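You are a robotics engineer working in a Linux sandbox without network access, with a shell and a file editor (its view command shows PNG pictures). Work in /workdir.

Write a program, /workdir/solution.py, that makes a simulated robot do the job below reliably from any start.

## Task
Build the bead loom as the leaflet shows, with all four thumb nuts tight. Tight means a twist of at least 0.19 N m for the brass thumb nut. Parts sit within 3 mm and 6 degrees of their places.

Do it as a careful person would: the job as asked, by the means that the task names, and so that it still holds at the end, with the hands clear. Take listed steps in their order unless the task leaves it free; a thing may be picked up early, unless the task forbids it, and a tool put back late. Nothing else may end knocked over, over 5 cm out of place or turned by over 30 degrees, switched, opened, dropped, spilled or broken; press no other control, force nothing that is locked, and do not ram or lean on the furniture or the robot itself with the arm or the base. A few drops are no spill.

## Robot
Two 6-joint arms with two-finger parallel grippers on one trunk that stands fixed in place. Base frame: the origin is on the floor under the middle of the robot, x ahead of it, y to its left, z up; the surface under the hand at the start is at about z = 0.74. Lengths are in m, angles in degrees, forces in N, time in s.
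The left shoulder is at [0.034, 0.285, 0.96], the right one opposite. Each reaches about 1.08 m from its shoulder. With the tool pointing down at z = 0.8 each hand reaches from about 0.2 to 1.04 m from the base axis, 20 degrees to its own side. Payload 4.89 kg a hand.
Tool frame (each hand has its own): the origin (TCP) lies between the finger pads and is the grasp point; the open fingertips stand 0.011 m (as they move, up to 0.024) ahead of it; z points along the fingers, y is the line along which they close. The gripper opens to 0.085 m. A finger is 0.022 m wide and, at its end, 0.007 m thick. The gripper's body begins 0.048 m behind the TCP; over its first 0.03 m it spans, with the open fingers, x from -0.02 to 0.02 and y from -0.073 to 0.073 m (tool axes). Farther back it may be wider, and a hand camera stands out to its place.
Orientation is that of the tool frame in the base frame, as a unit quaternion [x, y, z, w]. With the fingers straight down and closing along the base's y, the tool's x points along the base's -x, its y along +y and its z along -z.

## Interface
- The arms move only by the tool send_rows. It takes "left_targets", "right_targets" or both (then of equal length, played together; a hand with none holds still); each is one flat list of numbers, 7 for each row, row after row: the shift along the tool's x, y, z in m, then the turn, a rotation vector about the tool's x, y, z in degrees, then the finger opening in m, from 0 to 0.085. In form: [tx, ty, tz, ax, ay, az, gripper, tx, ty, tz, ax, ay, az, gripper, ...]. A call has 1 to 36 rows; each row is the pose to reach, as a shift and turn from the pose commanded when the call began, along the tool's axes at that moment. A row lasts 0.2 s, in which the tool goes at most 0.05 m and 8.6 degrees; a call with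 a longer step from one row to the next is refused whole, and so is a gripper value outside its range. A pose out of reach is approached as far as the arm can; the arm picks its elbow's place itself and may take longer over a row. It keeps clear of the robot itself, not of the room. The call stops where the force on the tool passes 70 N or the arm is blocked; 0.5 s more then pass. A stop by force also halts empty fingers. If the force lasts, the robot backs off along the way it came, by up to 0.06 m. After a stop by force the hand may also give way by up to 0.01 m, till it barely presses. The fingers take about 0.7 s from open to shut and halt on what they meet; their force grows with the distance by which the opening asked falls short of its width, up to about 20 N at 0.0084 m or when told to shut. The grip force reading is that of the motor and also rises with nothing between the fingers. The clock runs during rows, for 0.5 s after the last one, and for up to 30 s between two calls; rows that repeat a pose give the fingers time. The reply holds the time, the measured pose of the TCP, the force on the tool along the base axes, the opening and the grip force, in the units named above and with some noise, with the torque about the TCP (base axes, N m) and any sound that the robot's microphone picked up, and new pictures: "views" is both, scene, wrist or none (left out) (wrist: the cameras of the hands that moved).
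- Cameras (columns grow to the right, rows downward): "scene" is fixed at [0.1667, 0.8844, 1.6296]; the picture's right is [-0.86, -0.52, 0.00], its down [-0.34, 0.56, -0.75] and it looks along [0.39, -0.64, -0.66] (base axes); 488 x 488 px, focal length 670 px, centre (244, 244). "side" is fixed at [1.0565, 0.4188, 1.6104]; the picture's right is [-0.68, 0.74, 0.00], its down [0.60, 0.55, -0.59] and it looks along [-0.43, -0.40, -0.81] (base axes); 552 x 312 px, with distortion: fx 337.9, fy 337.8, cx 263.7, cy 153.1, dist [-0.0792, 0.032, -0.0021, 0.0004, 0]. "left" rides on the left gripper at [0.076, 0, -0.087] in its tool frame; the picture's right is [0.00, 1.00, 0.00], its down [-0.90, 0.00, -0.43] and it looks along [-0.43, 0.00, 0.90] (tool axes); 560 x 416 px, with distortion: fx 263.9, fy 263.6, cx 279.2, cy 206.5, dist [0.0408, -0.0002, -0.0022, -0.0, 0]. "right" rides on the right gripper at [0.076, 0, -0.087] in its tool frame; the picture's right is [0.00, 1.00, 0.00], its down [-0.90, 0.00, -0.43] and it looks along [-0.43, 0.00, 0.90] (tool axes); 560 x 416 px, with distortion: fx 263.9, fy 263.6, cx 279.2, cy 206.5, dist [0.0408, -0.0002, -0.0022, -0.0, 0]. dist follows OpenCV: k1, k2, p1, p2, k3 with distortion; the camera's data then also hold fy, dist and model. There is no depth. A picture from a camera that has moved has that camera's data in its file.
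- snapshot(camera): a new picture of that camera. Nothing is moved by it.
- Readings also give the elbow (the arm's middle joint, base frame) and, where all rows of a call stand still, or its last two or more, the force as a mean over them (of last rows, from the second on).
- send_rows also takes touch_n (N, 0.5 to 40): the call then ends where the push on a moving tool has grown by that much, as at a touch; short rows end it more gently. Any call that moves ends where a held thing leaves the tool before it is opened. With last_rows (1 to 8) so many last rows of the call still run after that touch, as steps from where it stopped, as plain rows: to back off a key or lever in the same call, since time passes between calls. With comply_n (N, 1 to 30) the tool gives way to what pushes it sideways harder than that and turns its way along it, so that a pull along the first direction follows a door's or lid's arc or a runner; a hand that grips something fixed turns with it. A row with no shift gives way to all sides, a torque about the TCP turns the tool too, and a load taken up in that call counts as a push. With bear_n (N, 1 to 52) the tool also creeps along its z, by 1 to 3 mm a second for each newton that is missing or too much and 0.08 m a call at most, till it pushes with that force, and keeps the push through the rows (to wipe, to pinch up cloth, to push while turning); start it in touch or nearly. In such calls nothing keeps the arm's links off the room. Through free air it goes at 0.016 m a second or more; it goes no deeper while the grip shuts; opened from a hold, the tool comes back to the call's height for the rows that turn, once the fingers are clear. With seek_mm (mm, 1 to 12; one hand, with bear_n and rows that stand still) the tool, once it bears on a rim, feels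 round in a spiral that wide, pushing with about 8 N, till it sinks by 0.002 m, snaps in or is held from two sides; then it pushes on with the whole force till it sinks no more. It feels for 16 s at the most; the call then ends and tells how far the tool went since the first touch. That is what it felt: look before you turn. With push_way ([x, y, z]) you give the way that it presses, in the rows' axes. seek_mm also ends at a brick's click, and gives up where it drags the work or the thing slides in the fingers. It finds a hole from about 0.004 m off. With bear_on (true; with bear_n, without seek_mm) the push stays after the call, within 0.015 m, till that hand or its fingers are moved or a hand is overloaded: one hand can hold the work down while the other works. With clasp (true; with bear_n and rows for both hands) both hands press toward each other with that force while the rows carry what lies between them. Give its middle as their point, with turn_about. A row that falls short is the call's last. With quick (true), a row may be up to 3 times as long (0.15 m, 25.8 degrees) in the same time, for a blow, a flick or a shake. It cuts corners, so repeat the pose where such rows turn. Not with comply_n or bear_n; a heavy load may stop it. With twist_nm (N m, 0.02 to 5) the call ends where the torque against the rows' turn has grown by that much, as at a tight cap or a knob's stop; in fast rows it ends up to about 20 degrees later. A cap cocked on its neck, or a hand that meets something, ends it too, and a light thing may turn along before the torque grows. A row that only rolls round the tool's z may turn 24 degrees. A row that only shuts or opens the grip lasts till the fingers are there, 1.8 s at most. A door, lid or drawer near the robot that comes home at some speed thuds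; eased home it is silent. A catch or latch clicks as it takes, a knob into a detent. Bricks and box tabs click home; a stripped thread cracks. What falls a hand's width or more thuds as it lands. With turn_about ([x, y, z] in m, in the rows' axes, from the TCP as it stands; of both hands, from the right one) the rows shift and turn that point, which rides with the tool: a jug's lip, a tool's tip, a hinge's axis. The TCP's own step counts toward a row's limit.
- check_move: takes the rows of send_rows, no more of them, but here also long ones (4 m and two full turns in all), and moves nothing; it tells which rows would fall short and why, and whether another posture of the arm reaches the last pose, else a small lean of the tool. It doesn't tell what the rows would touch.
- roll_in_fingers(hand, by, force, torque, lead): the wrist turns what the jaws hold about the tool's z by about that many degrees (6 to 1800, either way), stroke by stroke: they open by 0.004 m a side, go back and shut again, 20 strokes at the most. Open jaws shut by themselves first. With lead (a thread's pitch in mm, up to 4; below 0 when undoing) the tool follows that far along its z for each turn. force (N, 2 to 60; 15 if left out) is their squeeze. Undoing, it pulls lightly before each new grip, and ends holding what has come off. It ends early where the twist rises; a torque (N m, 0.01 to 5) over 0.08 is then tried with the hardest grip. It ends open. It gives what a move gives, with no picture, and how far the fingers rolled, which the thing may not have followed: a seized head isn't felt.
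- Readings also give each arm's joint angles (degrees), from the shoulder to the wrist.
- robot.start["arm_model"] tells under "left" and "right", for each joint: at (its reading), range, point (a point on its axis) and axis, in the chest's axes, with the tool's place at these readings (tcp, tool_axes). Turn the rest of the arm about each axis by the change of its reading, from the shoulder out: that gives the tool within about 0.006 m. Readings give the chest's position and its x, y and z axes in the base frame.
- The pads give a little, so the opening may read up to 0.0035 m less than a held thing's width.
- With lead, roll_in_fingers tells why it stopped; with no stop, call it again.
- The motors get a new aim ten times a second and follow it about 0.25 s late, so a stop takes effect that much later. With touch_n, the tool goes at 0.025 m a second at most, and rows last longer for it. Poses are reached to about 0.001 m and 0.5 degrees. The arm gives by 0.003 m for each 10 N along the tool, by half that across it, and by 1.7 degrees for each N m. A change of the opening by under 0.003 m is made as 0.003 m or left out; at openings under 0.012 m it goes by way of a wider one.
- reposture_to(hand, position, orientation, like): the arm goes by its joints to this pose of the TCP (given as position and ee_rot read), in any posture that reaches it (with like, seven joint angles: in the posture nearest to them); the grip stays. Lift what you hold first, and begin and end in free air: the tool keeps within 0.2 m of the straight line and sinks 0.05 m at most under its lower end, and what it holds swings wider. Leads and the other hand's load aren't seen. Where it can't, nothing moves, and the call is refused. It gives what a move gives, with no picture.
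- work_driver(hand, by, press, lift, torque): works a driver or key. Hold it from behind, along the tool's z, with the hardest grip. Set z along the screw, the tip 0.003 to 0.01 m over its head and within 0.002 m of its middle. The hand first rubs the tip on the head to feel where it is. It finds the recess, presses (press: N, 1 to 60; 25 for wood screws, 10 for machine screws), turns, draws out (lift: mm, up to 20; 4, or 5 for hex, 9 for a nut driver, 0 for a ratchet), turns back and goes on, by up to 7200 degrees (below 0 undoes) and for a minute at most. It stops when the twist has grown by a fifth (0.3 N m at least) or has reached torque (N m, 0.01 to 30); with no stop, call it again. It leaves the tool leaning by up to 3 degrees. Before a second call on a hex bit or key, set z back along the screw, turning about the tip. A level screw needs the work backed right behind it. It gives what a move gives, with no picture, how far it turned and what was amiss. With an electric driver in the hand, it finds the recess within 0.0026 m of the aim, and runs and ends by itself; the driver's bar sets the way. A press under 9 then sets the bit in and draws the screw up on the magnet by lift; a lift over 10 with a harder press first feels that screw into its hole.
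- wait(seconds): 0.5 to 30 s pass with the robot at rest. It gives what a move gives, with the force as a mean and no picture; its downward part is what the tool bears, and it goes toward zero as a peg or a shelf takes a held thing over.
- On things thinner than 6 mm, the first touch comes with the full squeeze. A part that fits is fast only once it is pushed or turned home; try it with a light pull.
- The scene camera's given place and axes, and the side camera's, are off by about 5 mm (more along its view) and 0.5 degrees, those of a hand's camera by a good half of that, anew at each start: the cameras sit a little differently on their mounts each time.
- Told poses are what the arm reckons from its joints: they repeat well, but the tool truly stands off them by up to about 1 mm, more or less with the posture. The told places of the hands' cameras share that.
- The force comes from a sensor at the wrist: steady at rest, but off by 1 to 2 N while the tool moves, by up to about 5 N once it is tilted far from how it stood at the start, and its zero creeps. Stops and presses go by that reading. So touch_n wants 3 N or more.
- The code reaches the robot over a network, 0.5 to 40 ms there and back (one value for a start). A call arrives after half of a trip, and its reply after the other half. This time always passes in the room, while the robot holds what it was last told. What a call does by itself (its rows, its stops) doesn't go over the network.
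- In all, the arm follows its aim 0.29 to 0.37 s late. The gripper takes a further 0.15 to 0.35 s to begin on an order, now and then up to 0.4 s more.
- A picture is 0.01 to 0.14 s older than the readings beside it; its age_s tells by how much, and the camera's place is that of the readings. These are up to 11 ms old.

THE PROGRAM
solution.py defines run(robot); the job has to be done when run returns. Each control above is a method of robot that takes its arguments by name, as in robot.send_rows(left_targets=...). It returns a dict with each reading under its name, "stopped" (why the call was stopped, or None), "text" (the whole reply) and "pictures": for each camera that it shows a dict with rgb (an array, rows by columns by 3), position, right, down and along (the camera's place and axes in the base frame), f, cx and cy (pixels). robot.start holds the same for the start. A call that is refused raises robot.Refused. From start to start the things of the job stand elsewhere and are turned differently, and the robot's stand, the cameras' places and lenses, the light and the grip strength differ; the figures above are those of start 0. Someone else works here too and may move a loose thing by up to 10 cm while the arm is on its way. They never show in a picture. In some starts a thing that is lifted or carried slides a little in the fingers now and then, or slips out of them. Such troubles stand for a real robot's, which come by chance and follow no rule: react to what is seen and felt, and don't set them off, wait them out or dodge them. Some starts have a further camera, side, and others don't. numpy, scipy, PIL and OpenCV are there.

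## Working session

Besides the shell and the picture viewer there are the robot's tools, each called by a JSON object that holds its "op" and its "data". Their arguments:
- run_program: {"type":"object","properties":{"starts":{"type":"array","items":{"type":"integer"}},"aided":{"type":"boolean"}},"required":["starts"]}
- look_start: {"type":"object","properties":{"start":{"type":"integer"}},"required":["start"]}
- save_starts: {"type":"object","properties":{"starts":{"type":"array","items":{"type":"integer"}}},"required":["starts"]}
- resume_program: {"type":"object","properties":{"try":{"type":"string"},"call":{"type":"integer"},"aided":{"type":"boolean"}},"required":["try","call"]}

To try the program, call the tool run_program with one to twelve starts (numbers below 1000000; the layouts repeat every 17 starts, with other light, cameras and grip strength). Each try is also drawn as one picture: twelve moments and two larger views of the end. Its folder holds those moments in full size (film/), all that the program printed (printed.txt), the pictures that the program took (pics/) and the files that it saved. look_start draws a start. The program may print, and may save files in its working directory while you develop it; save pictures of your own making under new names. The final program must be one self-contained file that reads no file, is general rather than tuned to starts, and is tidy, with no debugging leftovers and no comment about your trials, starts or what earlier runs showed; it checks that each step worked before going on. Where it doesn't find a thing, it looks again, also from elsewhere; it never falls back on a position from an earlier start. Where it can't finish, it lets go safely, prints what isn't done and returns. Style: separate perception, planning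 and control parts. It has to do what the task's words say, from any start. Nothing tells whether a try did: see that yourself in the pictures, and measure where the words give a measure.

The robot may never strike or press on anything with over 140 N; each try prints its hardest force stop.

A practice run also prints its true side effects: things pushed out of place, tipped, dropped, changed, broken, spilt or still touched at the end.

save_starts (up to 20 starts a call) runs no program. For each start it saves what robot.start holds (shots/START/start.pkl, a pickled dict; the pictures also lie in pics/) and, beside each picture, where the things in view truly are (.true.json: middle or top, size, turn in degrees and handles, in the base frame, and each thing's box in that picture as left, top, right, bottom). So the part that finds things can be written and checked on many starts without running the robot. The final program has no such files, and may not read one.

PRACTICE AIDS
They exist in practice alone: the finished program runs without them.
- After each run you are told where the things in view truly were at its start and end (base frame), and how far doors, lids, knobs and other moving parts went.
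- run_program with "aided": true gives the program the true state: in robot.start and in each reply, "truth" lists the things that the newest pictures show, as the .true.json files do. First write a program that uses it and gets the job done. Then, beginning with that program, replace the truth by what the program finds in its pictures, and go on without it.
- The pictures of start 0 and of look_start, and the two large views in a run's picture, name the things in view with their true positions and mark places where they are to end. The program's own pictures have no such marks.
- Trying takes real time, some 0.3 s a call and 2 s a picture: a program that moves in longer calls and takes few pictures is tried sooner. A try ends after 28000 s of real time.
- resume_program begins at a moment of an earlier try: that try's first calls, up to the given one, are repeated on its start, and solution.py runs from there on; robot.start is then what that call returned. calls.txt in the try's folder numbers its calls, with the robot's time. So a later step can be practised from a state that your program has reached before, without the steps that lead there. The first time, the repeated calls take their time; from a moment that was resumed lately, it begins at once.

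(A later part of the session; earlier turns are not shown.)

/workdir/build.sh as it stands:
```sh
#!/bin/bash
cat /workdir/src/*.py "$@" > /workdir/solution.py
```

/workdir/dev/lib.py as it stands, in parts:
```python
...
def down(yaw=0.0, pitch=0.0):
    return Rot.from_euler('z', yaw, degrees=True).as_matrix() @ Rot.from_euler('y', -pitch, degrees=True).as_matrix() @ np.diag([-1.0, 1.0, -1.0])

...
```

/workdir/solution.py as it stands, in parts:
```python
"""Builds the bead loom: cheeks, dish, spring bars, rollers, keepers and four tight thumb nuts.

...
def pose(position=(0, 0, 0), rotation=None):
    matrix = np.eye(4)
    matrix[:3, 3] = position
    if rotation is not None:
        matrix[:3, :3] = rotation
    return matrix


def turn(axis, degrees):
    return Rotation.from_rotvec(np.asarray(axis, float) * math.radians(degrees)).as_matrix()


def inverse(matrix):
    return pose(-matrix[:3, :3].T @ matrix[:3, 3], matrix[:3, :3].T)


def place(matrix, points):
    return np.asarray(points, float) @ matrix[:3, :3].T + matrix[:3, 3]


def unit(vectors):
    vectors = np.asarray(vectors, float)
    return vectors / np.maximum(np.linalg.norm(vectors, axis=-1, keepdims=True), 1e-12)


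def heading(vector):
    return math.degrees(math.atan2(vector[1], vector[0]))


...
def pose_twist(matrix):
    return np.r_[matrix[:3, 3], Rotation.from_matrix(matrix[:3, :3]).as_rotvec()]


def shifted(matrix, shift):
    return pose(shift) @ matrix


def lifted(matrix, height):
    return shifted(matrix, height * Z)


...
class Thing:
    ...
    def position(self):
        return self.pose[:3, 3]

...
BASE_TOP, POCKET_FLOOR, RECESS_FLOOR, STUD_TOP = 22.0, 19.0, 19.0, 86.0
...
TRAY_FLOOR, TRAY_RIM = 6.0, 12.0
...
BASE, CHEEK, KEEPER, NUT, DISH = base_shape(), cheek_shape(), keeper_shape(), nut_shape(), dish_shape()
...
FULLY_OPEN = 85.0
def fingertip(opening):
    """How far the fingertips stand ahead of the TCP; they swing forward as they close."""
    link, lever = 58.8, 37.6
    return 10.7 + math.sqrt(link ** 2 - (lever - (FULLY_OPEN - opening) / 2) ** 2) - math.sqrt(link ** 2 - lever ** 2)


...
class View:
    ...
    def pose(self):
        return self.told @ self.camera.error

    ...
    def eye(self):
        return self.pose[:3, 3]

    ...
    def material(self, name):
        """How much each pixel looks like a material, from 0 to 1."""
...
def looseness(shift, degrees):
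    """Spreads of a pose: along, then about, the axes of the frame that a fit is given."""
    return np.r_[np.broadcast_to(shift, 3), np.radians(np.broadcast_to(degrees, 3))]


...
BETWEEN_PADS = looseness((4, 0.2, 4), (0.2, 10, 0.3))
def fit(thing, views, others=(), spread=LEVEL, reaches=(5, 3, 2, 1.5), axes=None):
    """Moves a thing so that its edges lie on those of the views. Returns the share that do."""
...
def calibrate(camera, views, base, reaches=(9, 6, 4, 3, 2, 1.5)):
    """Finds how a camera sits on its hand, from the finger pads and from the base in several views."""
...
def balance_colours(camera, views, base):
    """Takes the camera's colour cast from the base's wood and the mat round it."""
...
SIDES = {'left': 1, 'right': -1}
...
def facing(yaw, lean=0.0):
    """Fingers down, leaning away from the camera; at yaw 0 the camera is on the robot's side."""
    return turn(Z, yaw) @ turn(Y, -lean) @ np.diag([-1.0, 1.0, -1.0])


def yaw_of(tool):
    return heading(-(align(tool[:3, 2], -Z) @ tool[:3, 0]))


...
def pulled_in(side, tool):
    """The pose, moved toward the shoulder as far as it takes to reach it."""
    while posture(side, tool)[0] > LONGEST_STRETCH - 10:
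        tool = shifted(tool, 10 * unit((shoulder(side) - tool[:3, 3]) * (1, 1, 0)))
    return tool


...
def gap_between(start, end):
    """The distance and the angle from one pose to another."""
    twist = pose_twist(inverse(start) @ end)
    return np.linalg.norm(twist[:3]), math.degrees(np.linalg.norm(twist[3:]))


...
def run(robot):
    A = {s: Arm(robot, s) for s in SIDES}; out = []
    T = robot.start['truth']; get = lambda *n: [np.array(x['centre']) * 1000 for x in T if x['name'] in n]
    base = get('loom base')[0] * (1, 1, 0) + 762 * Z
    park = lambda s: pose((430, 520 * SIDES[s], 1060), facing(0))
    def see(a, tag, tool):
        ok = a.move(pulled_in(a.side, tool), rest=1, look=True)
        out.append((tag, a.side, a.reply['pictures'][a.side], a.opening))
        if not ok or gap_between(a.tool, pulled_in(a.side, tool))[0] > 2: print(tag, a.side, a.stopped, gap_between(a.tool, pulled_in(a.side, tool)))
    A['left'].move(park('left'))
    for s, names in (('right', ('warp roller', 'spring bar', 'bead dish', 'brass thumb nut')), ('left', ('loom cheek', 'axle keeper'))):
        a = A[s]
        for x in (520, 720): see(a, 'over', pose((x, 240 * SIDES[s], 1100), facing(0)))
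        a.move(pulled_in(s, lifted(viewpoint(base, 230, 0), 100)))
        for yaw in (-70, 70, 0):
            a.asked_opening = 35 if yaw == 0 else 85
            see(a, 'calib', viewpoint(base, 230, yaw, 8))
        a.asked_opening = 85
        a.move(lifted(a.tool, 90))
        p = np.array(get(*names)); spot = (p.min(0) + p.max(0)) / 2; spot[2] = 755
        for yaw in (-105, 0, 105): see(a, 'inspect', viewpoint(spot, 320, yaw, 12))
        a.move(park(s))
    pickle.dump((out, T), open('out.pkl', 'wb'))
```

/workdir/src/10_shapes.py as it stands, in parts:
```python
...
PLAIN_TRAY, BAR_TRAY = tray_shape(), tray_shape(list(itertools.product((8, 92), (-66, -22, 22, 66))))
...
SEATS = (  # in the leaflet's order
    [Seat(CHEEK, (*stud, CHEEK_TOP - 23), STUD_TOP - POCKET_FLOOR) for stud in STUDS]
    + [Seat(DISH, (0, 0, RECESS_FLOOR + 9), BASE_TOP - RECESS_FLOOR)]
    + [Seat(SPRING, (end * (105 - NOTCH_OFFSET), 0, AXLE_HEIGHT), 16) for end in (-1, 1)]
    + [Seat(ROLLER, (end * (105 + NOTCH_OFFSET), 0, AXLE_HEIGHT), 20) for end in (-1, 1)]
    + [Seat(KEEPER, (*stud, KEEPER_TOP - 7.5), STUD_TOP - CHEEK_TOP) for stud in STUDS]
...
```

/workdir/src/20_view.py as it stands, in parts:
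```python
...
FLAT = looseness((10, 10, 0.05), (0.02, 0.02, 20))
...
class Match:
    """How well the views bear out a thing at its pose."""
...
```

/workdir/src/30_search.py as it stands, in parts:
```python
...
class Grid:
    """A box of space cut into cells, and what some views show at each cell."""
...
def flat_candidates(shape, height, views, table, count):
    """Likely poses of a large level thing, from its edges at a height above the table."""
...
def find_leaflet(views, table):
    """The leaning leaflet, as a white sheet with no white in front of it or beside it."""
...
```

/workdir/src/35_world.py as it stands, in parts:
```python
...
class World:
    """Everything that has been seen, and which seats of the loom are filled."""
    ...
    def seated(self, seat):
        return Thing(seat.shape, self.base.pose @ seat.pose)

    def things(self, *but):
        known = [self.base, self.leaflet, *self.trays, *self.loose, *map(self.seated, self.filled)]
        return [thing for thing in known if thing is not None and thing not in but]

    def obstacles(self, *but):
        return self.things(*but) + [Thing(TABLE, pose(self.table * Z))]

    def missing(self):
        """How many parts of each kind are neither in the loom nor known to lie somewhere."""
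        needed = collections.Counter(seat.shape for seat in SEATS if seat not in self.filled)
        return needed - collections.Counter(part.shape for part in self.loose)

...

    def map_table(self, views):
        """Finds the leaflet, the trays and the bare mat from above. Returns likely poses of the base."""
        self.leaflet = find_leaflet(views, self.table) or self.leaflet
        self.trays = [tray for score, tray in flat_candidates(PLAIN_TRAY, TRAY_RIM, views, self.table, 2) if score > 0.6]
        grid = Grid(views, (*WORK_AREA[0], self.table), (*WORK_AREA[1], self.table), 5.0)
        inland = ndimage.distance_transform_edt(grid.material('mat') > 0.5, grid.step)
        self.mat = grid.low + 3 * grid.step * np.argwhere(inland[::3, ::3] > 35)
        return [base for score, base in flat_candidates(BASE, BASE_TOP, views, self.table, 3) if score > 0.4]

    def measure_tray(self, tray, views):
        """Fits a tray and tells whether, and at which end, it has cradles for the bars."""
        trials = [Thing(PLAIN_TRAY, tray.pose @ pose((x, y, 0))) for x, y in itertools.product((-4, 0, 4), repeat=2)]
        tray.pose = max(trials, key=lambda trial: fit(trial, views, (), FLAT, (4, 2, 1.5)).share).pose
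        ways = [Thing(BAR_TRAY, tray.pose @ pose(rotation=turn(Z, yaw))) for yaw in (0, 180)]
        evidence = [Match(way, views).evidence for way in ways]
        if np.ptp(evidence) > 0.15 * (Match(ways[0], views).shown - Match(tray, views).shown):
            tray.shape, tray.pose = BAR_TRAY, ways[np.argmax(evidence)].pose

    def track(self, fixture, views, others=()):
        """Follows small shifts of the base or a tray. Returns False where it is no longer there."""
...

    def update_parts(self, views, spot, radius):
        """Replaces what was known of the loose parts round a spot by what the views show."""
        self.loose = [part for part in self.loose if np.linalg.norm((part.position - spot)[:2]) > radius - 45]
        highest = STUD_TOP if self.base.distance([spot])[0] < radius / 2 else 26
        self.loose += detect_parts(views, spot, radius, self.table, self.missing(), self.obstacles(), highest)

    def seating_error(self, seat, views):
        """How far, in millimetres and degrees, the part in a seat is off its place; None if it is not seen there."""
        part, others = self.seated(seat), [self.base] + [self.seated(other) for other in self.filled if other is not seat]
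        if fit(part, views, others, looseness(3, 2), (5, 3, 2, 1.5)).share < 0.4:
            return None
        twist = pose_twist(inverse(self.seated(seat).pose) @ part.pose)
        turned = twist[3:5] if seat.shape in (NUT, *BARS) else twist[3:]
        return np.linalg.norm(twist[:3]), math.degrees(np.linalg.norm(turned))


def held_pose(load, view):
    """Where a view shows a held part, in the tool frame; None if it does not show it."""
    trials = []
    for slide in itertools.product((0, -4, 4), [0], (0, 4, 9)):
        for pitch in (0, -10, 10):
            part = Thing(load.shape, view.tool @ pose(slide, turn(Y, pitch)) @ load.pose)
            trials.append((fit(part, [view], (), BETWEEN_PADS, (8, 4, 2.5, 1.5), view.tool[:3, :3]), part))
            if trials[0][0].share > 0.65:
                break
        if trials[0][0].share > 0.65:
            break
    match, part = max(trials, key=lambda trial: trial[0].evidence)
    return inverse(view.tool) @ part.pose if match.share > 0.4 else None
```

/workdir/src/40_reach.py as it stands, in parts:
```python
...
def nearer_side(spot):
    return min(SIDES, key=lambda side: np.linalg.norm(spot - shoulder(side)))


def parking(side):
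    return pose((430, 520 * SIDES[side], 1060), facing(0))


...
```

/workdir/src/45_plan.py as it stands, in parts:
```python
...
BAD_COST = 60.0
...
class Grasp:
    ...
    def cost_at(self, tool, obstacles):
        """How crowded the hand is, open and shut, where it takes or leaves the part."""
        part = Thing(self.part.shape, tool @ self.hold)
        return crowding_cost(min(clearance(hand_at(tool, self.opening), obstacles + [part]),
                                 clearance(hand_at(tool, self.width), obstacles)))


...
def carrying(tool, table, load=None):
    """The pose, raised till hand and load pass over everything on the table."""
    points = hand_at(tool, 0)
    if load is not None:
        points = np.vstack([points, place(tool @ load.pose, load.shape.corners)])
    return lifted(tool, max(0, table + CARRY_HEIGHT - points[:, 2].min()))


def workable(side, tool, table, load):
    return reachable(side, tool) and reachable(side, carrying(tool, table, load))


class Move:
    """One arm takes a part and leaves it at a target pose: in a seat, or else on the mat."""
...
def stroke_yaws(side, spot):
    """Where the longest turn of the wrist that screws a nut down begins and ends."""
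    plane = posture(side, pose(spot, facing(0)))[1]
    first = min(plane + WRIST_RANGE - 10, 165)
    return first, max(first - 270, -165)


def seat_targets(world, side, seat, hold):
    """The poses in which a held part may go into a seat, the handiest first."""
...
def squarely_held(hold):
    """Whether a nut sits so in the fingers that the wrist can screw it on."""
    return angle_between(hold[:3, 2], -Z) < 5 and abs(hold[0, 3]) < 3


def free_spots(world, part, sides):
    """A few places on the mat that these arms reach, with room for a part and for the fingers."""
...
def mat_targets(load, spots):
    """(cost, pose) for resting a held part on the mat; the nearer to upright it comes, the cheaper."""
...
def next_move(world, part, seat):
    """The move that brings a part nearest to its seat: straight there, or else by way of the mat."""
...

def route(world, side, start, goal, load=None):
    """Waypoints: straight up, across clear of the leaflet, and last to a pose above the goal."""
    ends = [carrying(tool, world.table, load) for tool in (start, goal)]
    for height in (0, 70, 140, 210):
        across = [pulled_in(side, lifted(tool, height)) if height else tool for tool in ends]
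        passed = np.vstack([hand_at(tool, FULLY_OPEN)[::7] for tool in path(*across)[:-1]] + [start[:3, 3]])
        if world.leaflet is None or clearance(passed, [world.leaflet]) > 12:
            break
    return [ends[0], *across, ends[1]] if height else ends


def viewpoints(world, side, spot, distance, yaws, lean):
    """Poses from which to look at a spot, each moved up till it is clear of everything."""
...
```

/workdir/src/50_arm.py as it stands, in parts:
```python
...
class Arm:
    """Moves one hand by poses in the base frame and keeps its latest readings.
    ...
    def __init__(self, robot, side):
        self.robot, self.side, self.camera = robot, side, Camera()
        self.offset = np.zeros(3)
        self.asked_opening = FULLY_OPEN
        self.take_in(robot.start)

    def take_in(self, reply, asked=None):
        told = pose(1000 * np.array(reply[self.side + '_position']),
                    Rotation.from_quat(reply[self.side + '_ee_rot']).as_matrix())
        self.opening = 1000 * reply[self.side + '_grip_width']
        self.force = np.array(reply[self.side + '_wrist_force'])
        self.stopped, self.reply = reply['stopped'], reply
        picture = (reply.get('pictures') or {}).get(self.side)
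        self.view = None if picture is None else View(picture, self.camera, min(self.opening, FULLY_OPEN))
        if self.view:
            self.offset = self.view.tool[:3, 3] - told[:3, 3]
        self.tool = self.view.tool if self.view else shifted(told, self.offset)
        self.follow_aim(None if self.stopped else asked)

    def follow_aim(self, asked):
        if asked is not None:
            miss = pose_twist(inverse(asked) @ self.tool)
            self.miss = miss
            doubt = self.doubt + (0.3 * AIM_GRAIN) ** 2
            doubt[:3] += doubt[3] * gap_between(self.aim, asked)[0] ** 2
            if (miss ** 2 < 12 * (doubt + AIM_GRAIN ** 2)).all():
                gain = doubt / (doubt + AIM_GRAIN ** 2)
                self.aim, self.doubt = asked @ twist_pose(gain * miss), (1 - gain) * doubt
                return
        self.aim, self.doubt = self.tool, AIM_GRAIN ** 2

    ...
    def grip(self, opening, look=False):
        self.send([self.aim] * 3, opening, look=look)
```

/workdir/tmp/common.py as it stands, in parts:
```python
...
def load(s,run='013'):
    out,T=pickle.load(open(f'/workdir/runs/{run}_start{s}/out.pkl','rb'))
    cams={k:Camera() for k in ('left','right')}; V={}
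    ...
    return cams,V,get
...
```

```bash
cd /workdir && python - <<'E'
p='src/50_arm.py'; s=open(p).read()
s=s.replace('''        self.asked_opening = FULLY_OPEN
        self.take_in(robot.start)
''','''        self.asked_opening = FULLY_OPEN
        self.grasp = self.load = self.load_as_seen = None
        self.take_in(robot.start)

    def shift_frame(self, shift):
        """Corrects all told places of this arm by a shift."""
        self.camera.bias, self.offset = self.camera.bias + shift, self.offset + shift
        self.tool, self.aim = shifted(self.tool, shift), shifted(self.aim, shift)
''')
s=s.replace("        self.stopped, self.reply = reply['stopped'], reply\n","        self.twist = reply[self.side + '_ft_torque'][2]\n        self.stopped, self.reply = reply['stopped'], reply\n")
s=s.replace("            self.miss = miss\n","")
open(p,'w').write(s)
p='src/35_world.py'; s=open(p).read()
a=s.index('    def map_table'); b=s.index('    def measure_tray')
s=s[:a]+'''    def map_table(self, views):
        """Finds the leaflet, the trays and the bare mat from above."""
        self.leaflet = find_leaflet(views, self.table) or self.leaflet
        self.trays = [tray for score, tray in flat_candidates(PLAIN_TRAY, TRAY_RIM, views, self.table, 2) if score > 0.6]
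        grid = Grid(views, (*WORK_AREA[0], self.table), (*WORK_AREA[1], self.table), 5.0)
        inland = ndimage.distance_transform_edt(grid.material('mat') > 0.5, grid.step)
        self.mat = grid.low + 3 * grid.step * np.argwhere(inland[::3, ::3] > 30)

'''+s[b:]
a=s.index('def held_pose')
s=s[:a]+'''def held_pose(load, view):
    """Where a view shows a held part, in the tool frame, and whether that is plainly not where it was."""
    before = Match(Thing(load.shape, view.tool @ load.pose), [view])
    trials = []
    for x, z, pitch in itertools.product((0, -3, 3), (0, 4, 9), (0, -10, 10)):
        part = Thing(load.shape, view.tool @ pose((x, 0, z), turn(Y, pitch)) @ load.pose)
        trials.append((fit(part, [view], (), BETWEEN_PADS, (6, 3, 2, 1.5), view.tool[:3, :3]), part))
        if before.share > 0.8 * trials[0][0].share > 0.35:
            return inverse(view.tool) @ part.pose, False
    match, part = max(trials, key=lambda trial: trial[0].evidence)
    return inverse(view.tool) @ part.pose, match.share > 0.45 and before.share < 0.7 * match.share
'''
open(p,'w').write(s)
p='src/45_plan.py'; s=open(p).read()
s=s.replace('''def route(world''','''def choose_move(world, parts, seat):
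    """The best next move of any of these parts; the first that is easy will do."""
    best = Move(None, None, None, None, BAD_COST)
    for part in sorted(parts, key=lambda part: part.tilt + np.linalg.norm(part.position - world.seated(seat).position) / 50):
        if best.cost > 5:
            best = min(best, next_move(world, part, seat), key=lambda move: move.cost)
    return best if best.grasp else None


def route(world''')
open(p,'w').write(s)
E
cat > src/60_build.py <<'E'


# ============================================================================ control: the job

ATTEMPTS_PER_SEAT = 12
TOUCH = 5.0
NEAR, FAR = (205, 120), (330, 210)  # how far from a spot the camera stands, and how far round it parts are sought
PECKS = [np.zeros(3)] + [radius * turn(Z, angle) @ X for radius, first in ((1.5, 0), (2.8, 30))
                         for angle in range(first, 360, 60)]
SNUG, TIGHT_ENOUGH, TIGHT = 0.1, 0.215, 0.25
NUT_OPENING = 36.0


class Setback(Exception):
    """A step did not work. `spot` is where to look afterwards."""

    def __init__(self, reason, spot=None):
        super().__init__(reason)
        self.spot = spot


class Builder:
    def __init__(self, robot):
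        self.robot, self.world = robot, World()
        self.arms = {side: Arm(robot, side) for side in SIDES}
        self.calibrated, self.surveyed = set(), False
        self.close_views, self.leads = [], []

    # ------------------------------------------------------------------------ getting about

    def use(self, side):
        """Parks the other arm and returns this one."""
        for other in self.arms.values():
            if other.side != side and gap_between(other.tool, parking(other.side))[0] > 20:
                self.travel(other, parking(other.side))
        return self.arms[side]

    def travel(self, arm, goal, look=False):
        """Moves over everything to a goal, feeling its way on the last stretch down."""
        way = route(self.world, arm.side, arm.aim, goal, arm.load)
        low = way[-1][2, 3] > goal[2, 3] + 1
        if arm.move(*way, rest=1, look=look and not low) and low:
            arm.move(goal, step=5, rest=1, look=look, touch_n=TOUCH)
        self.check_grip(arm)
        distance, angle = gap_between(arm.tool, goal)
        if arm.stopped or distance > 5 or angle > 4:
            raise Setback(f'the {arm.side} hand did not arrive', arm.tool[:3, 3])

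    def check_grip(self, arm):
        if arm.load is not None and abs(arm.opening - arm.grasp.width) > 4:
            raise Setback(f'the {arm.load.shape.name} slipped', arm.tool[:3, 3])

    # ------------------------------------------------------------------------ looking

    def look_from(self, arm, tools, opening=FULLY_OPEN):
        if arm.asked_opening != opening:
            arm.move(carrying(arm.aim, self.world.table))
            arm.grip(opening)
        views = []
        for tool in tools:
            self.travel(arm, tool, look=True)
            views.append(arm.view)
        return views

    def look_at(self, arm, spot, distance):
        yaws = (-100, 0, 100) if yaw_of(arm.tool) < 0 else (100, 0, -100)
        return self.look_from(arm, viewpoints(self.world, arm.side, spot, distance, yaws, 10))

    def overview(self, places):
        return [view for side in SIDES for view in self.look_from(
            self.use(side), [pulled_in(side, pose((x, y * SIDES[side], 1100), facing(0))) for x, y in places])]

    def survey(self):
        """Finds the base, the leaflet, the trays and the parts that lie in and round the trays."""
        world, views = self.world, []
        world.loose = []
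        for places in (((520, 240), (720, 240)), ((620, 40), (620, 440))):
            views += self.overview(places)
            world.map_table(views)
            if any(self.measure_base(base) for score, base in flat_candidates(BASE, BASE_TOP, views, world.table, 3)
                   if score > 0.4):
                break
        else:
            raise Setback('the base is not to be seen')
        world.map_table(views)
        for tray in sorted(world.trays, key=lambda tray: tray.position[1]):
            views = self.look_at(self.use(nearer_side(tray.position)), tray.position + 15 * Z, FAR[0])
            world.measure_tray(tray, views)
            world.update_parts(views, tray.position, FAR[1])
        self.surveyed = True

    def measure_base(self, base):
        """Checks and measures the base. Each camera is calibrated on it once, and the arms are made to agree."""
        world = self.world
        world.base = base
        for side in [side for side in SIDES if side not in self.calibrated] or [nearer_side(base.position)]:
            arm = self.use(side)
            tools = viewpoints(world, side, base.position + BASE_TOP * Z, 225, (-70, 70, 0), 8)
            views = self.look_from(arm, tools[:-1]) + self.look_from(arm, tools[-1:], 35)
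            if side in self.calibrated:
                return fit(base, views, world.things(base), FLAT, (9, 6, 3, 2, 1.5)).share > 0.55
            seen = Thing(BASE, base.pose)
            if calibrate(arm.camera, views, seen).share < 0.65:
                arm.camera.error = np.eye(4)
                return False
            balance_colours(arm.camera, views, seen)
            if not self.calibrated:
                world.table = seen.position[2]
                base.pose = pose(seen.position, turn(Z, heading(seen.pose[:3, 0])))
            elif gap_between(base.pose, seen.pose)[0] < 5:
                arm.shift_frame(base.position - seen.position)
            else:
                return False
            self.calibrated.add(side)
        return True

    def track_fixtures(self, views, fixtures, others=()):
        if not all([self.world.track(fixture, views, others) for fixture in fixtures]):
            self.surveyed = False
            raise Setback('the base or a tray has moved')

    def inspect(self, side, spot, scale):
        """Looks at a spot from three sides and takes in what lies there."""
        spot = np.r_[spot[:2], self.world.table + 15]
        self.close_views = self.look_at(self.use(side), spot, scale[0])
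        self.track_fixtures(self.close_views, [self.world.base, *self.world.trays])
        self.world.update_parts(self.close_views, spot, scale[1])

    def search(self, shape):
        """Looks for a part: where something last went amiss, then round the trays and the base, then everywhere."""
        world = self.world
        spots = self.leads[::-1] + [thing.position for thing in (*world.trays, world.base)]
        spots += [np.array([x, y, world.table]) for y in (0, -260, 260, -520, 520) for x in (500, 760)]
        self.leads = []
        for spot in spots:
            self.inspect(nearer_side(spot), spot, FAR)
            if any(part.shape is shape for part in world.loose):
                return
        self.surveyed = False
        raise Setback(f'no {shape.name} is to be seen')

    def plan(self, seat):
        """The next move toward filling a seat, planned from a close look at the part."""
        world = self.world
        if not any(part.shape is seat.shape for part in world.loose):
            self.search(seat.shape)
        parts = [part for part in world.loose if part.shape is seat.shape]
        move = choose_move(world, parts, seat)
        spot = (move.grasp.part if move else parts[0]).position
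        self.inspect(move.side if move else nearer_side(spot), spot, NEAR)
        move = choose_move(world, [part for part in world.loose if part.shape is seat.shape
                                   and np.linalg.norm((part.position - spot)[:2]) < 65], seat)
        if move is None:
            raise Setback(f'there is no {seat.shape.name} to take where one was seen', spot)
        return move

    # ------------------------------------------------------------------------ taking and leaving parts

    def pick(self, arm, grasp):
        world, part = self.world, grasp.part
        closing = grasp.tool[:3, 1]
        up = unit(Z - closing * closing[2])
        arm.grip(grasp.opening)
        self.travel(arm, shifted(grasp.tool, 38 * up), look=True)
        if not world.still_there(part, arm.view, self.close_views):
            raise Setback(f'the {part.shape.name} has moved', part.position)
        arm.move(shifted(grasp.tool, 25 * up), grasp.tool, step=4, rest=1, touch_n=TOUCH)
        if gap_between(arm.tool, grasp.tool)[0] < 2.5:
            arm.grip(0, look=True)
        if not -3.5 < arm.opening - grasp.width < 1.9:
            world.failed_grasps.append(grasp.tool)
            arm.grip(grasp.opening)
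            raise Setback(f'the fingers did not close on the {part.shape.name}', part.position)
        world.loose.remove(part)
        middle = place(inverse(arm.tool), part.position) * (1, 0, 1)
        arm.grasp, arm.load = grasp, Thing(part.shape, pose(middle, grasp.hold[:3, :3]))
        arm.load_as_seen = Thing(part.shape, held_pose(arm.load, arm.view)[0])
        arm.move(shifted(arm.aim, 20 * up), step=5)
        self.check_grip(arm)

    def follow_slide(self, arm):
        """Takes from the latest picture how the held part has slid in the fingers."""
        seen, slid = held_pose(arm.load_as_seen, arm.view)
        if slid:
            arm.load.pose = seen @ inverse(arm.load_as_seen.pose) @ arm.load.pose
            arm.load_as_seen.pose = seen

    def let_go(self, arm):
        arm.grip(arm.grasp.opening)
        arm.load = None
        arm.move(lifted(arm.aim, 25), step=6)

    def set_down(self, arm, target):
        self.travel(arm, lifted(target, 20) @ inverse(arm.load.pose), look=True)
        self.follow_slide(arm)
        arm.move(lifted(target, 12) @ inverse(arm.load.pose), lifted(target, -6) @ inverse(arm.load.pose),
                 step=2, touch_n=3.5)
        self.world.loose.append(Thing(arm.load.shape, target))
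        self.let_go(arm)

    def line_up(self, arm, seat):
        """From a picture over the seat: measures base and load anew, and returns the part's target pose."""
        self.check_grip(arm)
        self.follow_slide(arm)
        self.track_fixtures([arm.view], [self.world.base], [Thing(arm.load.shape, arm.tool @ arm.load.pose)])
        if seat.shape is NUT and not squarely_held(arm.load.pose):
            raise Setback('the nut sits askew in the fingers')
        target = min(seat_targets(self.world, arm.side, seat, arm.load.pose),
                     key=lambda way: gap_between(arm.tool, way @ inverse(arm.load.pose))[1])
        if arm.grasp.cost_at(target @ inverse(arm.load.pose), self.world.obstacles()) > 20:
            raise Setback(f'the {seat.shape.name} has slid too far in the fingers')
        return target

    def insert(self, arm, seat, target):
        """Lowers the held part into its seat by touch. A nut goes as far as the start of the thread."""
        home = 8.0 if seat.shape is NUT else 2.0

        def at(height, aside=(0, 0, 0), yaw=0.0):
            return pose(target[:3, 3] + aside + height * Z, turn(Z, yaw) @ target[:3, :3]) @ inverse(arm.load.pose)

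        def height_now():
            return place(arm.tool, arm.load.position)[2] - target[2, 3]

        self.travel(arm, at(seat.entry + 14), look=True)
        for aside in PECKS:
            target = self.line_up(arm, seat)
            arm.move(at(seat.entry + 5, aside), step=3, rest=1, touch_n=TOUCH)
            arm.move(at(seat.entry - 4, aside), at(-4, aside), step=2.5, touch_n=TOUCH)
            if home < height_now() < seat.entry - 3:
                arm.move(at(-4, aside), step=2.5, touch_n=2 * TOUCH)
            if height_now() < 7 and seat.shape is not NUT:
                wiggle = [at(-1.5, aside, yaw) for yaw in (0, 1.5, 0, -1.5, 0)]
                arm.move(*wiggle, step=2, turn_step=1, rest=2)
            self.check_grip(arm)
            if height_now() < home:
                return height_now()
            arm.move(at(seat.entry + 8, aside), step=8, rest=1, look=True)
        raise Setback(f'the {seat.shape.name} does not go into its place')

    # ------------------------------------------------------------------------ nuts

    def screw_down(self, arm, seat, height):
        """Turns the held nut down its stud stroke by stroke. Returns the highest twist that it bore."""
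        axis = self.world.seated(seat).position
        first, last = stroke_yaws(arm.side, axis)
        middle, hold = place(arm.tool, arm.load.position) * (1, 1, 0) + axis * Z, arm.load.position
        arm.load, snug, best, slips = None, False, 0.0, 0

        def over(yaw):
            sunk = max(height - (first - yaw) / 360, 0)
            return pose(middle + sunk * Z - facing(yaw) @ hold, facing(yaw))

        for stroke in range(16):
            if stroke:
                arm.grip(NUT_OPENING)
                middle, hold = axis, (fingertip(24) + 4) * Z - 0.5 * Z
                arm.move(over(first), turn_step=20, rest=2)
                zero = arm.twist
                arm.grip(0)
                if not 21 < arm.opening < 27:
                    break
            if snug:
                peak = self.tighten(arm, over, first, zero)
                best, snug, slips = max(best, peak), peak > SNUG / 2, slips + (peak > SNUG / 2)
                if best >= TIGHT or slips >= 4:
                    break
            else:
                turning = [over(yaw) for yaw in np.linspace(first, last, 15)[1:]]
                snug = not arm.move(*turning, turn_step=20 if height > 1.5 else 10, twist_nm=SNUG)
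            height = max(height - (first - yaw_of(arm.tool)) / 360, 0)
        arm.grip(NUT_OPENING)
        arm.move(lifted(arm.aim, 25), step=6)
        return best

    @staticmethod
    def tighten(arm, over, first, zero):
        """Turns on in small steps till the nut bears the wanted twist. Returns the highest twist."""
        peak = 0.0
        for yaw in np.arange(first - 3, first - 100, -3):
            arm.move(over(yaw), rest=2)
            if arm.twist - zero > peak:
                twist = arm.twist
                arm.move(over(yaw), rest=2)
                peak = max(peak, (twist + arm.twist) / 2 - zero)
            if peak >= TIGHT:
                break
        return peak

    # ------------------------------------------------------------------------ the whole job

    def advance(self, seat):
        """Makes one move toward filling a seat, and checks its outcome."""
        move = self.plan(seat)
        arm = self.use(move.side)
        self.pick(arm, move.grasp)
        if move.seat is None:
            self.set_down(arm, move.target)
            return
        height = self.insert(arm, seat, move.target)
        twist = TIGHT
        if seat.shape is NUT:
            twist = self.screw_down(arm, seat, height)
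        else:
            self.let_go(arm)
        spot = self.world.seated(seat).position
        views = self.look_at(arm, spot, NEAR[0])
        self.track_fixtures(views, [self.world.base], [self.world.seated(seat)])
        error = self.world.seating_error(seat, views)
        if error is None or error[0] > 2.6 or error[1] > 5 or twist < TIGHT_ENOUGH:
            raise Setback(f'the {seat.shape.name} is not home', spot)
        self.world.filled.append(seat)

    def recover(self, spot):
        """Frees the hands and looks at the spot where something went amiss."""
        world = self.world
        for arm in self.arms.values():
            if arm.load is not None and arm.opening < 3:
                arm.load = None
            if arm.load is not None:
                self.put_aside(arm)
        if spot is not None and self.surveyed:
            self.leads.append(spot)
            self.inspect(nearer_side(spot), spot, FAR)

    def put_aside(self, arm):
        """Rests the held part on the mat."""
        world, part = self.world, Thing(arm.load.shape, arm.tool @ arm.load.pose)
        arm.grasp.width = arm.opening
        for _, target in sorted(mat_targets(arm.load, free_spots(world, part, [arm.side])), key=lambda way: way[0]):
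            end = target @ inverse(arm.load.pose)
            if workable(arm.side, end, world.table, arm.load) and arm.grasp.cost_at(end, world.obstacles()) < 20:
                self.set_down(arm, target)
                return
        arm.move(lifted(arm.aim, world.table - arm.aim[2, 3]), step=4, touch_n=TOUCH)
        self.leads.append(arm.tool[:3, 3])
        self.let_go(arm)

    def fill(self, seat):
        spot = None
        for _ in range(ATTEMPTS_PER_SEAT):
            try:
                lead, spot = spot, None
                self.recover(lead)
                if not self.surveyed:
                    self.survey()
                self.advance(seat)
            except (Setback, self.robot.Refused) as trouble:
                print(f'Trying again: {trouble}.')
                spot = getattr(trouble, 'spot', None)
            if seat in self.world.filled:
                return True
        return False

    def build(self):
        all(self.fill(seat) for seat in SEATS)
        try:
            self.recover(None)
            for arm in self.arms.values():
                self.travel(arm, parking(arm.side))
        except (Setback, self.robot.Refused) as trouble:
            print(f'The hands are not parked: {trouble}.')
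        undone = collections.Counter(seat.shape.name for seat in SEATS if seat not in self.world.filled)
        print('Not done: ' + ', '.join(f'{count} x {name}' for name, count in undone.items()) + '.' if undone
              else 'The loom is built and its four nuts are tight.')


def run(robot):
    Builder(robot).build()
E
python - <<'E'
p='/workdir/src/35_world.py'; s=open(p).read()
s=s.replace("    def seating_error",'''    def still_there(self, part, view, earlier_views):
        """Whether a new view shows a loose part where it was; if so, it sharpens the part's pose."""
        others, trial = self.things(part), Thing(part.shape, part.pose)
        match = fit(trial, [view], others, looseness((2, 2, 0.3), (0.3, 0.3, 2)), (6, 3, 2))
        distance, angle = gap_between(part.pose, trial.pose)
        if match.share < 0.3 or distance > 3.5 or angle > 4:
            return False
        fit(part, earlier_views + [view], others, looseness(2, (0.02, 0.02, 2)), (3, 2))
        return True

    def seating_error''')
open(p,'w').write(s)
E
cat > dev/log.py <<'E'


# ---- development wrapper (never part of the final program)
import pickle, time, traceback
np.set_printoptions(precision=1, suppress=True, linewidth=200)
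_F = open('log.txt', 'w'); _S = dict(b=None, T=None, t=0, n=0); _REC = []
_TN = {'cheek': 'loom cheek', 'keeper': 'axle keeper', 'dish': 'bead dish', 'spring bar': 'spring bar', 'roller': 'warp roller', 'nut': 'brass thumb nut'}
def L(*a): print(f"[{_S['t']:5.0f} #{_S['n']}]", *a, file=_F, flush=True)
def _truth(name, near):
    T = [x for x in (_S['T'] or []) if x['name'] == _TN.get(name, name)]
    if not T: return None
    return min(T, key=lambda x: np.linalg.norm(np.array(x['centre']) * 1000 - near))
def _err(thing):
    x = _truth(thing.shape.name, thing.position)
    return 'no truth' if x is None else f"truth-est {np.array(x['centre']) * 1000 - thing.position} yaw {x['yaw']} tilt {x['tilt']}"
def _keep(tag, views, **k):
    _REC.append((tag, _S['n'], [(v.side, v.picture, v.opening, v.camera.error.copy(), v.camera.bias.copy(), v.camera.cast.copy()) for v in views], _S['T'], k))
def _wrap(cls, name):
    def deco(f):
        old = getattr(cls, name); setattr(cls, name, lambda self, *a, **k: f(old, self, *a, **k))
    return deco
@_wrap(Arm, 'send')
def _(old, self, poses, opening=None, look=False, **o):
    old(self, poses, opening, look, **o); r = self.reply; _S['t'] = r['time_s']; _S['n'] += 1
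    if self.view is not None: self.view.side, self.view.picture = self.side, r['pictures'][self.side]
    if r.get('truth') and self.view is not None: _S['T'] = r['truth']
    if self.stopped or _S.get('v'):
        w = _S['b'].world; p = place(self.tool, self.load.position) if self.load else self.tool[:3, 3]
        L('   .', place(inverse(w.base.pose), p) if w.base else p, f'yaw {yaw_of(self.tool):.1f} F', self.force, f'Tz {self.twist} w {self.opening:.1f}', (self.stopped or '').split(':', 1)[-1][:50])
def _state(w):
    return dict(table=w.table, base=w.base and w.base.pose.copy(), leaf=w.leaflet and w.leaflet.pose, trays=[(t.shape is BAR_TRAY, t.pose.copy()) for t in w.trays], mat=w.mat,
                loose=[(p.shape.name, p.pose.copy()) for p in w.loose], filled=[SEATS.index(s) for s in w.filled])
@_wrap(Builder, 'survey')
def _(old, self):
    old(self); w = self.world
    L('survey', w.base.position, f'{heading(w.base.pose[:3, 0]):.1f}', 'bias', self.arms['right'].camera.bias, 'trays', len(w.trays), 'missing', [k.name for k in w.missing().elements()])
@_wrap(World, 'update_parts')
def _(old, self, views, spot, radius):
    before = _state(self); t = time.time(); old(self, views, spot, radius); _keep('inspect', views, spot=spot, radius=radius, before=before, after=_state(self))
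    L(' inspect', spot[:2], radius, 'missing', [k.name for k in self.missing().elements()], f'{time.time() - t:.0f}s')
@_wrap(Builder, 'plan')
def _(old, self, seat):
    m = old(self, seat); g = m.grasp
    L(f'PLAN {SEATS.index(seat)} {g.part.shape.name} {m.side} {"seat" if m.seat else "mat"} cost {m.cost:.1f} lean {g.lean} w {g.width:.0f} open {g.opening:.0f} yaw {yaw_of(g.tool):.0f} tilt {g.part.tilt:.0f} at', g.part.position, _err(g.part)); return m
@_wrap(World, 'still_there')
def _(old, self, part, view, earlier):
    p0 = part.pose.copy(); r = old(self, part, view, earlier); _keep('hover', [view], part=(part.shape.name, p0), ok=r, state=_state(self))
    L(' hover', r, part.position - p0[:3, 3], f'{Match(part, [view], self.things(part)).share:.2f}'); return r
_held = held_pose
def held_pose(load, view):
    H, slid = _held(load, view); d = pose_twist(H @ inverse(load.pose)); _keep('held', [view], load=(load.shape.name, load.pose.copy()))
    L(' held', 'SLID' if slid else '', H[:3, 3] - load.position, f'pitch {math.degrees(d[4]):.1f}', '%.2f->%.2f' % tuple(Match(Thing(load.shape, view.tool @ p), [view]).share for p in (load.pose, H)), _err(Thing(load.shape, view.tool @ load.pose))); return H, slid
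@_wrap(World, 'track')
def _(old, self, fixture, views, others=()):
    p0 = fixture.pose.copy(); r = old(self, fixture, views, others); d = gap_between(p0, fixture.pose)
    if not r or d[0] > 1 or d[1] > .5 or len(views) == 1: L(' track', fixture.shape.name, r, fixture.position - p0[:3, 3], f'{d[1]:.2f}', f'{Match(fixture, views, self.things(fixture) + list(others)).share:.2f}')
    if not r: _keep('track', views, state=_state(self))
    return r
@_wrap(Builder, 'insert')
def _(old, self, arm, seat, target):
    _S['v'] = 1
    try: h = old(self, arm, seat, target)
    finally: _S['v'] = 0
    L(f' inserted {h:.1f}'); return h
@_wrap(Builder, 'screw_down')
def _(old, self, arm, seat, height):
    _S['v'] = 1
    try: t = old(self, arm, seat, height)
    finally: _S['v'] = 0
    L(f' twist {t:.3f}'); return t
@_wrap(World, 'seating_error')
def _(old, self, seat, views):
    e = old(self, seat, views); _keep('seated', views, seat=SEATS.index(seat), state=_state(self))
    L(' SEATED', SEATS.index(seat), e and np.array(e), _err(self.seated(seat))); return e
_init = Setback.__init__
def _sb(self, reason, spot=None): _init(self, reason, spot); L('SETBACK', reason, spot)
Setback.__init__ = _sb
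_print = print
def run(robot):
    b = _S['b'] = Builder(robot); t = time.time()
    try: b.build()
    except Exception: L(traceback.format_exc()); raise
    finally:
        L('END', len(b.world.filled), f'real {time.time() - t:.0f}s cpu {time.process_time():.0f}s')
        for k, r in enumerate(_REC):
            _REC[k] = (*r[:2], [(s, {**p, 'rgb': cv2.imencode('.png', np.asarray(p['rgb']))[1]}, *x) for s, p, *x in r[2]], *r[3:])
        pickle.dump(_REC, open('rec.pkl', 'wb'))
E
./build.sh dev/log.py && cd /tmp && python -c "
import runpy; runpy.run_path('/workdir/solution.py')" && cd /workdir && df -h . | tail -1
```

```text
/dev/vda        252G  2.1G   80G   3% /
```

{"op": "run_program", "data": {"starts": [16,0,13,12], "aided": true}}

```text
start 16: the program ran to its end; ended at 1275 s after 482 calls; force stops 1, the hardest at 72 N; side effects: none; picture: runs/014_start16/film.png
truly, at the start (base frame, m): loom base middle [0.557, -0.056, 0.783], turned -69.0 degrees; loom cheek middle [0.492, 0.185, 0.769], turned -86.0 degrees; axle keeper middle [0.486, 0.279, 0.753], turned -86.0 degrees; loom cheek middle [0.549, 0.189, 0.769], turned -86.0 degrees; axle keeper middle [0.544, 0.282, 0.753], turned -86.0 degrees; loom cheek middle [0.607, 0.192, 0.769], turned -86.0 degrees; axle keeper middle [0.602, 0.286, 0.753], turned -86.0 degrees; loom cheek middle [0.665, 0.196, 0.769], turned -86.0 degrees; axle keeper middle [0.659, 0.29, 0.753], turned -86.0 degrees; warp roller middle [0.61, -0.298, 0.762], turned -90.0 degrees; spring bar middle [0.61, -0.342, 0.762], turned -90.0 degrees; warp roller middle [0.61, -0.386, 0.762], turned -90.0 degrees; spring bar middle [0.61, -0.43, 0.762], turned -90.0 degrees; bead dish middle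 [0.494, -0.425, 0.755], turned 0.0 degrees; brass thumb nut middle [0.452, -0.342, 0.753], turned 18.0 degrees; brass thumb nut middle [0.643, -0.487, 0.748], turned -103.0 degrees
truly, at the end (base frame, m): loom base middle [0.569, 0.028, 0.783], turned -37.0 degrees; loom cheek middle [0.51, 0.124, 0.782], turned -37.0 degrees; axle keeper middle [0.51, 0.124, 0.807], turned -37.0 degrees; loom cheek middle [0.628, -0.068, 0.782], turned -37.0 degrees; axle keeper middle [0.628, -0.067, 0.807], turned -36.0 degrees; loom cheek middle [0.676, -0.004, 0.782], turned -37.0 degrees; axle keeper middle [0.676, -0.003, 0.807], turned -39.0 degrees; loom cheek middle [0.461, 0.06, 0.782], turned -37.0 degrees; axle keeper middle [0.461, 0.061, 0.807], turned -37.0 degrees; warp roller middle [0.667, -0.047, 0.796], turned -37.0 degrees; spring bar middle [0.637, -0.024, 0.796], turned -37.0 degrees; warp roller middle [0.471, 0.104, 0.796], turned -37.0 degrees; spring bar middle [0.501, 0.082, 0.796], turned -37.0 degrees; bead dish middle [0.57, 0.028, 0.768], turned -38.0 degrees; brass thumb nut middle [0.7, -0.075, 0.747], turned 23.0 degrees; brass thumb nut middle [0.644, -0.487, 0.748], turned -103.0 degrees
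Trying again: row 1 steps farther than a row can; nothing moved.
Trying again: the base or a tray has moved.
Trying again: the nut has slid too far in the fingers.
Trying again: the right hand did not arrive.
Trying again: the nut sits askew in the fingers.
Trying again: the right hand did not arrive.
Trying again: the right hand did not arrive.
Trying again: the right hand did not arrive.
Trying again: the right hand did not arrive.
Trying again: the right hand did not arrive.
Trying again: the right hand did not arrive.
Trying again: the nut slipped.
Not done: 4 x nut.

start 0: the program ran to its end; ended at 2232 s after 887 calls; force stops 0; side effects: none; picture: runs/014_start0/film.png
truly, at the start (base frame, m): loom base middle [0.734, -0.026, 0.783], turned -95.0 degrees; loom cheek middle [0.616, 0.213, 0.769], turned -77.0 degrees; axle keeper middle [0.595, 0.305, 0.753], turned -77.0 degrees; loom cheek middle [0.672, 0.226, 0.769], turned -77.0 degrees; axle keeper middle [0.651, 0.318, 0.753], turned -77.0 degrees; loom cheek middle [0.729, 0.239, 0.769], turned -77.0 degrees; axle keeper middle [0.708, 0.331, 0.753], turned -77.0 degrees; loom cheek middle [0.785, 0.252, 0.769], turned -77.0 degrees; axle keeper middle [0.764, 0.344, 0.753], turned -77.0 degrees; warp roller middle [0.756, -0.24, 0.762], turned -88.0 degrees; spring bar middle [0.591, -0.448, 0.747], turned -125.0 degrees; warp roller middle [0.758, -0.328, 0.762], turned -88.0 degrees; spring bar middle [0.713, -0.464, 0.747], turned 68.0 degrees; bead dish middle [0.642, -0.349, 0.755], turned 180.0 degrees; brass thumb nut middle [0.616, -0.251, 0.753], turned 92.0 degrees; brass thumb nut middle [0.617, -0.296, 0.753], turned 92.0 degrees
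truly, at the end (base frame, m): loom base middle [0.65, -0.022, 0.783], turned -62.0 degrees; loom cheek middle [0.734, -0.096, 0.782], turned -62.0 degrees; axle keeper middle [0.664, -0.133, 0.807], turned -63.0 degrees; loom cheek middle [0.663, -0.133, 0.782], turned -63.0 degrees; axle keeper middle [0.566, 0.052, 0.807], turned -62.0 degrees; loom cheek middle [0.637, 0.09, 0.782], turned -63.0 degrees; axle keeper middle [0.735, -0.096, 0.807], turned -63.0 degrees; loom cheek middle [0.565, 0.052, 0.782], turned -62.0 degrees; axle keeper middle [0.637, 0.089, 0.807], turned -63.0 degrees; warp roller middle [0.709, -0.131, 0.796], turned -62.0 degrees; spring bar middle [0.609, 0.054, 0.796], turned -63.0 degrees; warp roller middle [0.593, 0.088, 0.796], turned -63.0 degrees; spring bar middle [0.69, -0.098, 0.796], turned 118.0 degrees; bead dish middle [0.649, -0.023, 0.768], turned -62.0 degrees; brass thumb nut middle [0.663, -0.133, 0.822], turned -93.0 degrees; brass thumb nut middle [0.745, 0.105, 0.752], turned -90.0 degrees
Trying again: the nut is not home.
Trying again: the base or a tray has moved.
Trying again: the nut slipped.
Trying again: the nut does not go into its place.
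Trying again: the nut does not go into its place.
Trying again: the nut slipped.
Trying again: the base or a tray has moved.
Trying again: the nut slipped.
Trying again: there is no nut to take where one was seen.
Trying again: the base or a tray has moved.
Not done: 2 x nut.

start 13: the program ran to its end; ended at 2684 s after 771 calls; force stops 0; side effects: none; picture: runs/014_start13/film.png
truly, at the start (base frame, m): loom base middle [0.821, -0.055, 0.783], turned -92.0 degrees; loom cheek middle [0.67, 0.2, 0.769], turned -90.0 degrees; axle keeper middle [0.67, 0.294, 0.753], turned -90.0 degrees; loom cheek middle [0.728, 0.2, 0.769], turned -90.0 degrees; axle keeper middle [0.728, 0.294, 0.753], turned -90.0 degrees; loom cheek middle [0.786, 0.2, 0.769], turned -90.0 degrees; axle keeper middle [0.786, 0.294, 0.753], turned -90.0 degrees; loom cheek middle [0.844, 0.2, 0.769], turned -90.0 degrees; axle keeper middle [0.844, 0.294, 0.753], turned -90.0 degrees; warp roller middle [0.813, -0.279, 0.762], turned -96.0 degrees; spring bar middle [0.808, -0.323, 0.762], turned -96.0 degrees; warp roller middle [0.803, -0.367, 0.762], turned -96.0 degrees; spring bar middle [0.799, -0.41, 0.762], turned -96.0 degrees; bead dish middle [0.684, -0.393, 0.755], turned -6.0 degrees; brass thumb nut middle [0.673, -0.271, 0.753], turned 84.0 degrees; brass thumb nut middle [0.662, -0.451, 0.749], turned -56.0 degrees
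truly, at the end (base frame, m): loom base middle [0.821, -0.055, 0.783], turned -92.0 degrees; loom cheek middle [0.856, -0.162, 0.782], turned -93.0 degrees; axle keeper middle [0.866, 0.048, 0.807], turned -92.0 degrees; loom cheek middle [0.786, 0.052, 0.782], turned -93.0 degrees; axle keeper middle [0.685, 0.065, 0.772], turned 91.0 degrees; loom cheek middle [0.776, -0.158, 0.782], turned -93.0 degrees; axle keeper middle [0.856, -0.162, 0.807], turned -92.0 degrees; loom cheek middle [0.866, 0.048, 0.782], turned -92.0 degrees; axle keeper middle [0.777, -0.159, 0.807], turned -93.0 degrees; warp roller middle [0.815, -0.18, 0.796], turned -93.0 degrees; spring bar middle [0.817, -0.141, 0.796], turned -92.0 degrees; warp roller middle [0.827, 0.069, 0.796], turned -93.0 degrees; spring bar middle [0.825, 0.031, 0.796], turned -92.0 degrees; bead dish middle [0.821, -0.055, 0.768], turned 88.0 degrees; brass thumb nut middle [0.673, -0.271, 0.753], turned 84.0 degrees; brass thumb nut middle [0.662, -0.451, 0.749], turned -56.0 degrees
Trying again: there is no cheek to take where one was seen.
Trying again: the base or a tray has moved.
Trying again: there is no keeper to take where one was seen.
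Trying again: the base or a tray has moved.
Trying again: the base or a tray has moved.
Trying again: the base or a tray has moved.
Trying again: the base or a tray has moved.
Trying again: the base or a tray has moved.
Trying again: the base or a tray has moved.
Trying again: the base or a tray has moved.
Trying again: the base or a tray has moved.
Trying again: the base or a tray has moved.
Trying again: the base or a tray has moved.
Not done: 1 x keeper, 4 x nut.

start 12: the program ran to its end; ended at 27 s after 14 calls; force stops 0; side effects: none; picture: runs/014_start12/film.png
truly, at the start (base frame, m): loom base middle [0.777, 0.07, 0.783], turned -86.0 degrees; loom cheek middle [0.57, 0.35, 0.769], turned -97.0 degrees; axle keeper middle [0.581, 0.443, 0.753], turned -97.0 degrees; loom cheek middle [0.628, 0.343, 0.769], turned -97.0 degrees; axle keeper middle [0.639, 0.436, 0.753], turned -97.0 degrees; loom cheek middle [0.685, 0.336, 0.769], turned -97.0 degrees; axle keeper middle [0.697, 0.429, 0.753], turned -97.0 degrees; loom cheek middle [0.743, 0.329, 0.769], turned -97.0 degrees; axle keeper middle [0.754, 0.422, 0.753], turned -97.0 degrees; warp roller middle [0.765, -0.144, 0.762], turned -86.0 degrees; spring bar middle [0.828, -0.334, 0.747], turned 91.0 degrees; warp roller middle [0.771, -0.231, 0.762], turned -86.0 degrees; spring bar middle [0.78, -0.35, 0.753], turned -69.0 degrees; bead dish middle [0.658, -0.278, 0.755], turned 4.0 degrees; brass thumb nut middle [0.614, -0.134, 0.754], turned -36.0 degrees; brass thumb nut middle [0.754, -0.19, 0.753], turned -52.0 degrees
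truly, at the end (base frame, m): loom base middle [0.777, 0.07, 0.783], turned -86.0 degrees; loom cheek middle [0.57, 0.35, 0.769], turned -97.0 degrees; axle keeper middle [0.581, 0.443, 0.753], turned -97.0 degrees; loom cheek middle [0.628, 0.343, 0.769], turned -97.0 degrees; axle keeper middle [0.639, 0.436, 0.753], turned -97.0 degrees; loom cheek middle [0.685, 0.336, 0.769], turned -97.0 degrees; axle keeper middle [0.697, 0.429, 0.753], turned -97.0 degrees; loom cheek middle [0.743, 0.329, 0.769], turned -97.0 degrees; axle keeper middle [0.754, 0.422, 0.753], turned -97.0 degrees; warp roller middle [0.765, -0.144, 0.762], turned -86.0 degrees; spring bar middle [0.828, -0.334, 0.747], turned 91.0 degrees; warp roller middle [0.771, -0.231, 0.762], turned -86.0 degrees; spring bar middle [0.78, -0.35, 0.753], turned -69.0 degrees; bead dish middle [0.658, -0.278, 0.755], turned 4.0 degrees; brass thumb nut middle [0.614, -0.134, 0.754], turned -36.0 degrees; brass thumb nut middle [0.754, -0.19, 0.753], turned -52.0 degrees
Trying again: the right hand did not arrive.
Trying again: the right hand did not arrive.
Trying again: the right hand did not arrive.
Trying again: the right hand did not arrive.
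Trying again: the right hand did not arrive.
Trying again: the right hand did not arrive.
Trying again: the right hand did not arrive.
Trying again: the right hand did not arrive.
Trying again: the right hand did not arrive.
Trying again: the right hand did not arrive.
Trying again: the right hand did not arrive.
Trying again: the right hand did not arrive.
The hands are not parked: the right hand did not arrive.
Not done: 4 x cheek, 1 x dish, 2 x spring bar, 2 x roller, 4 x keeper, 4 x nut.
```

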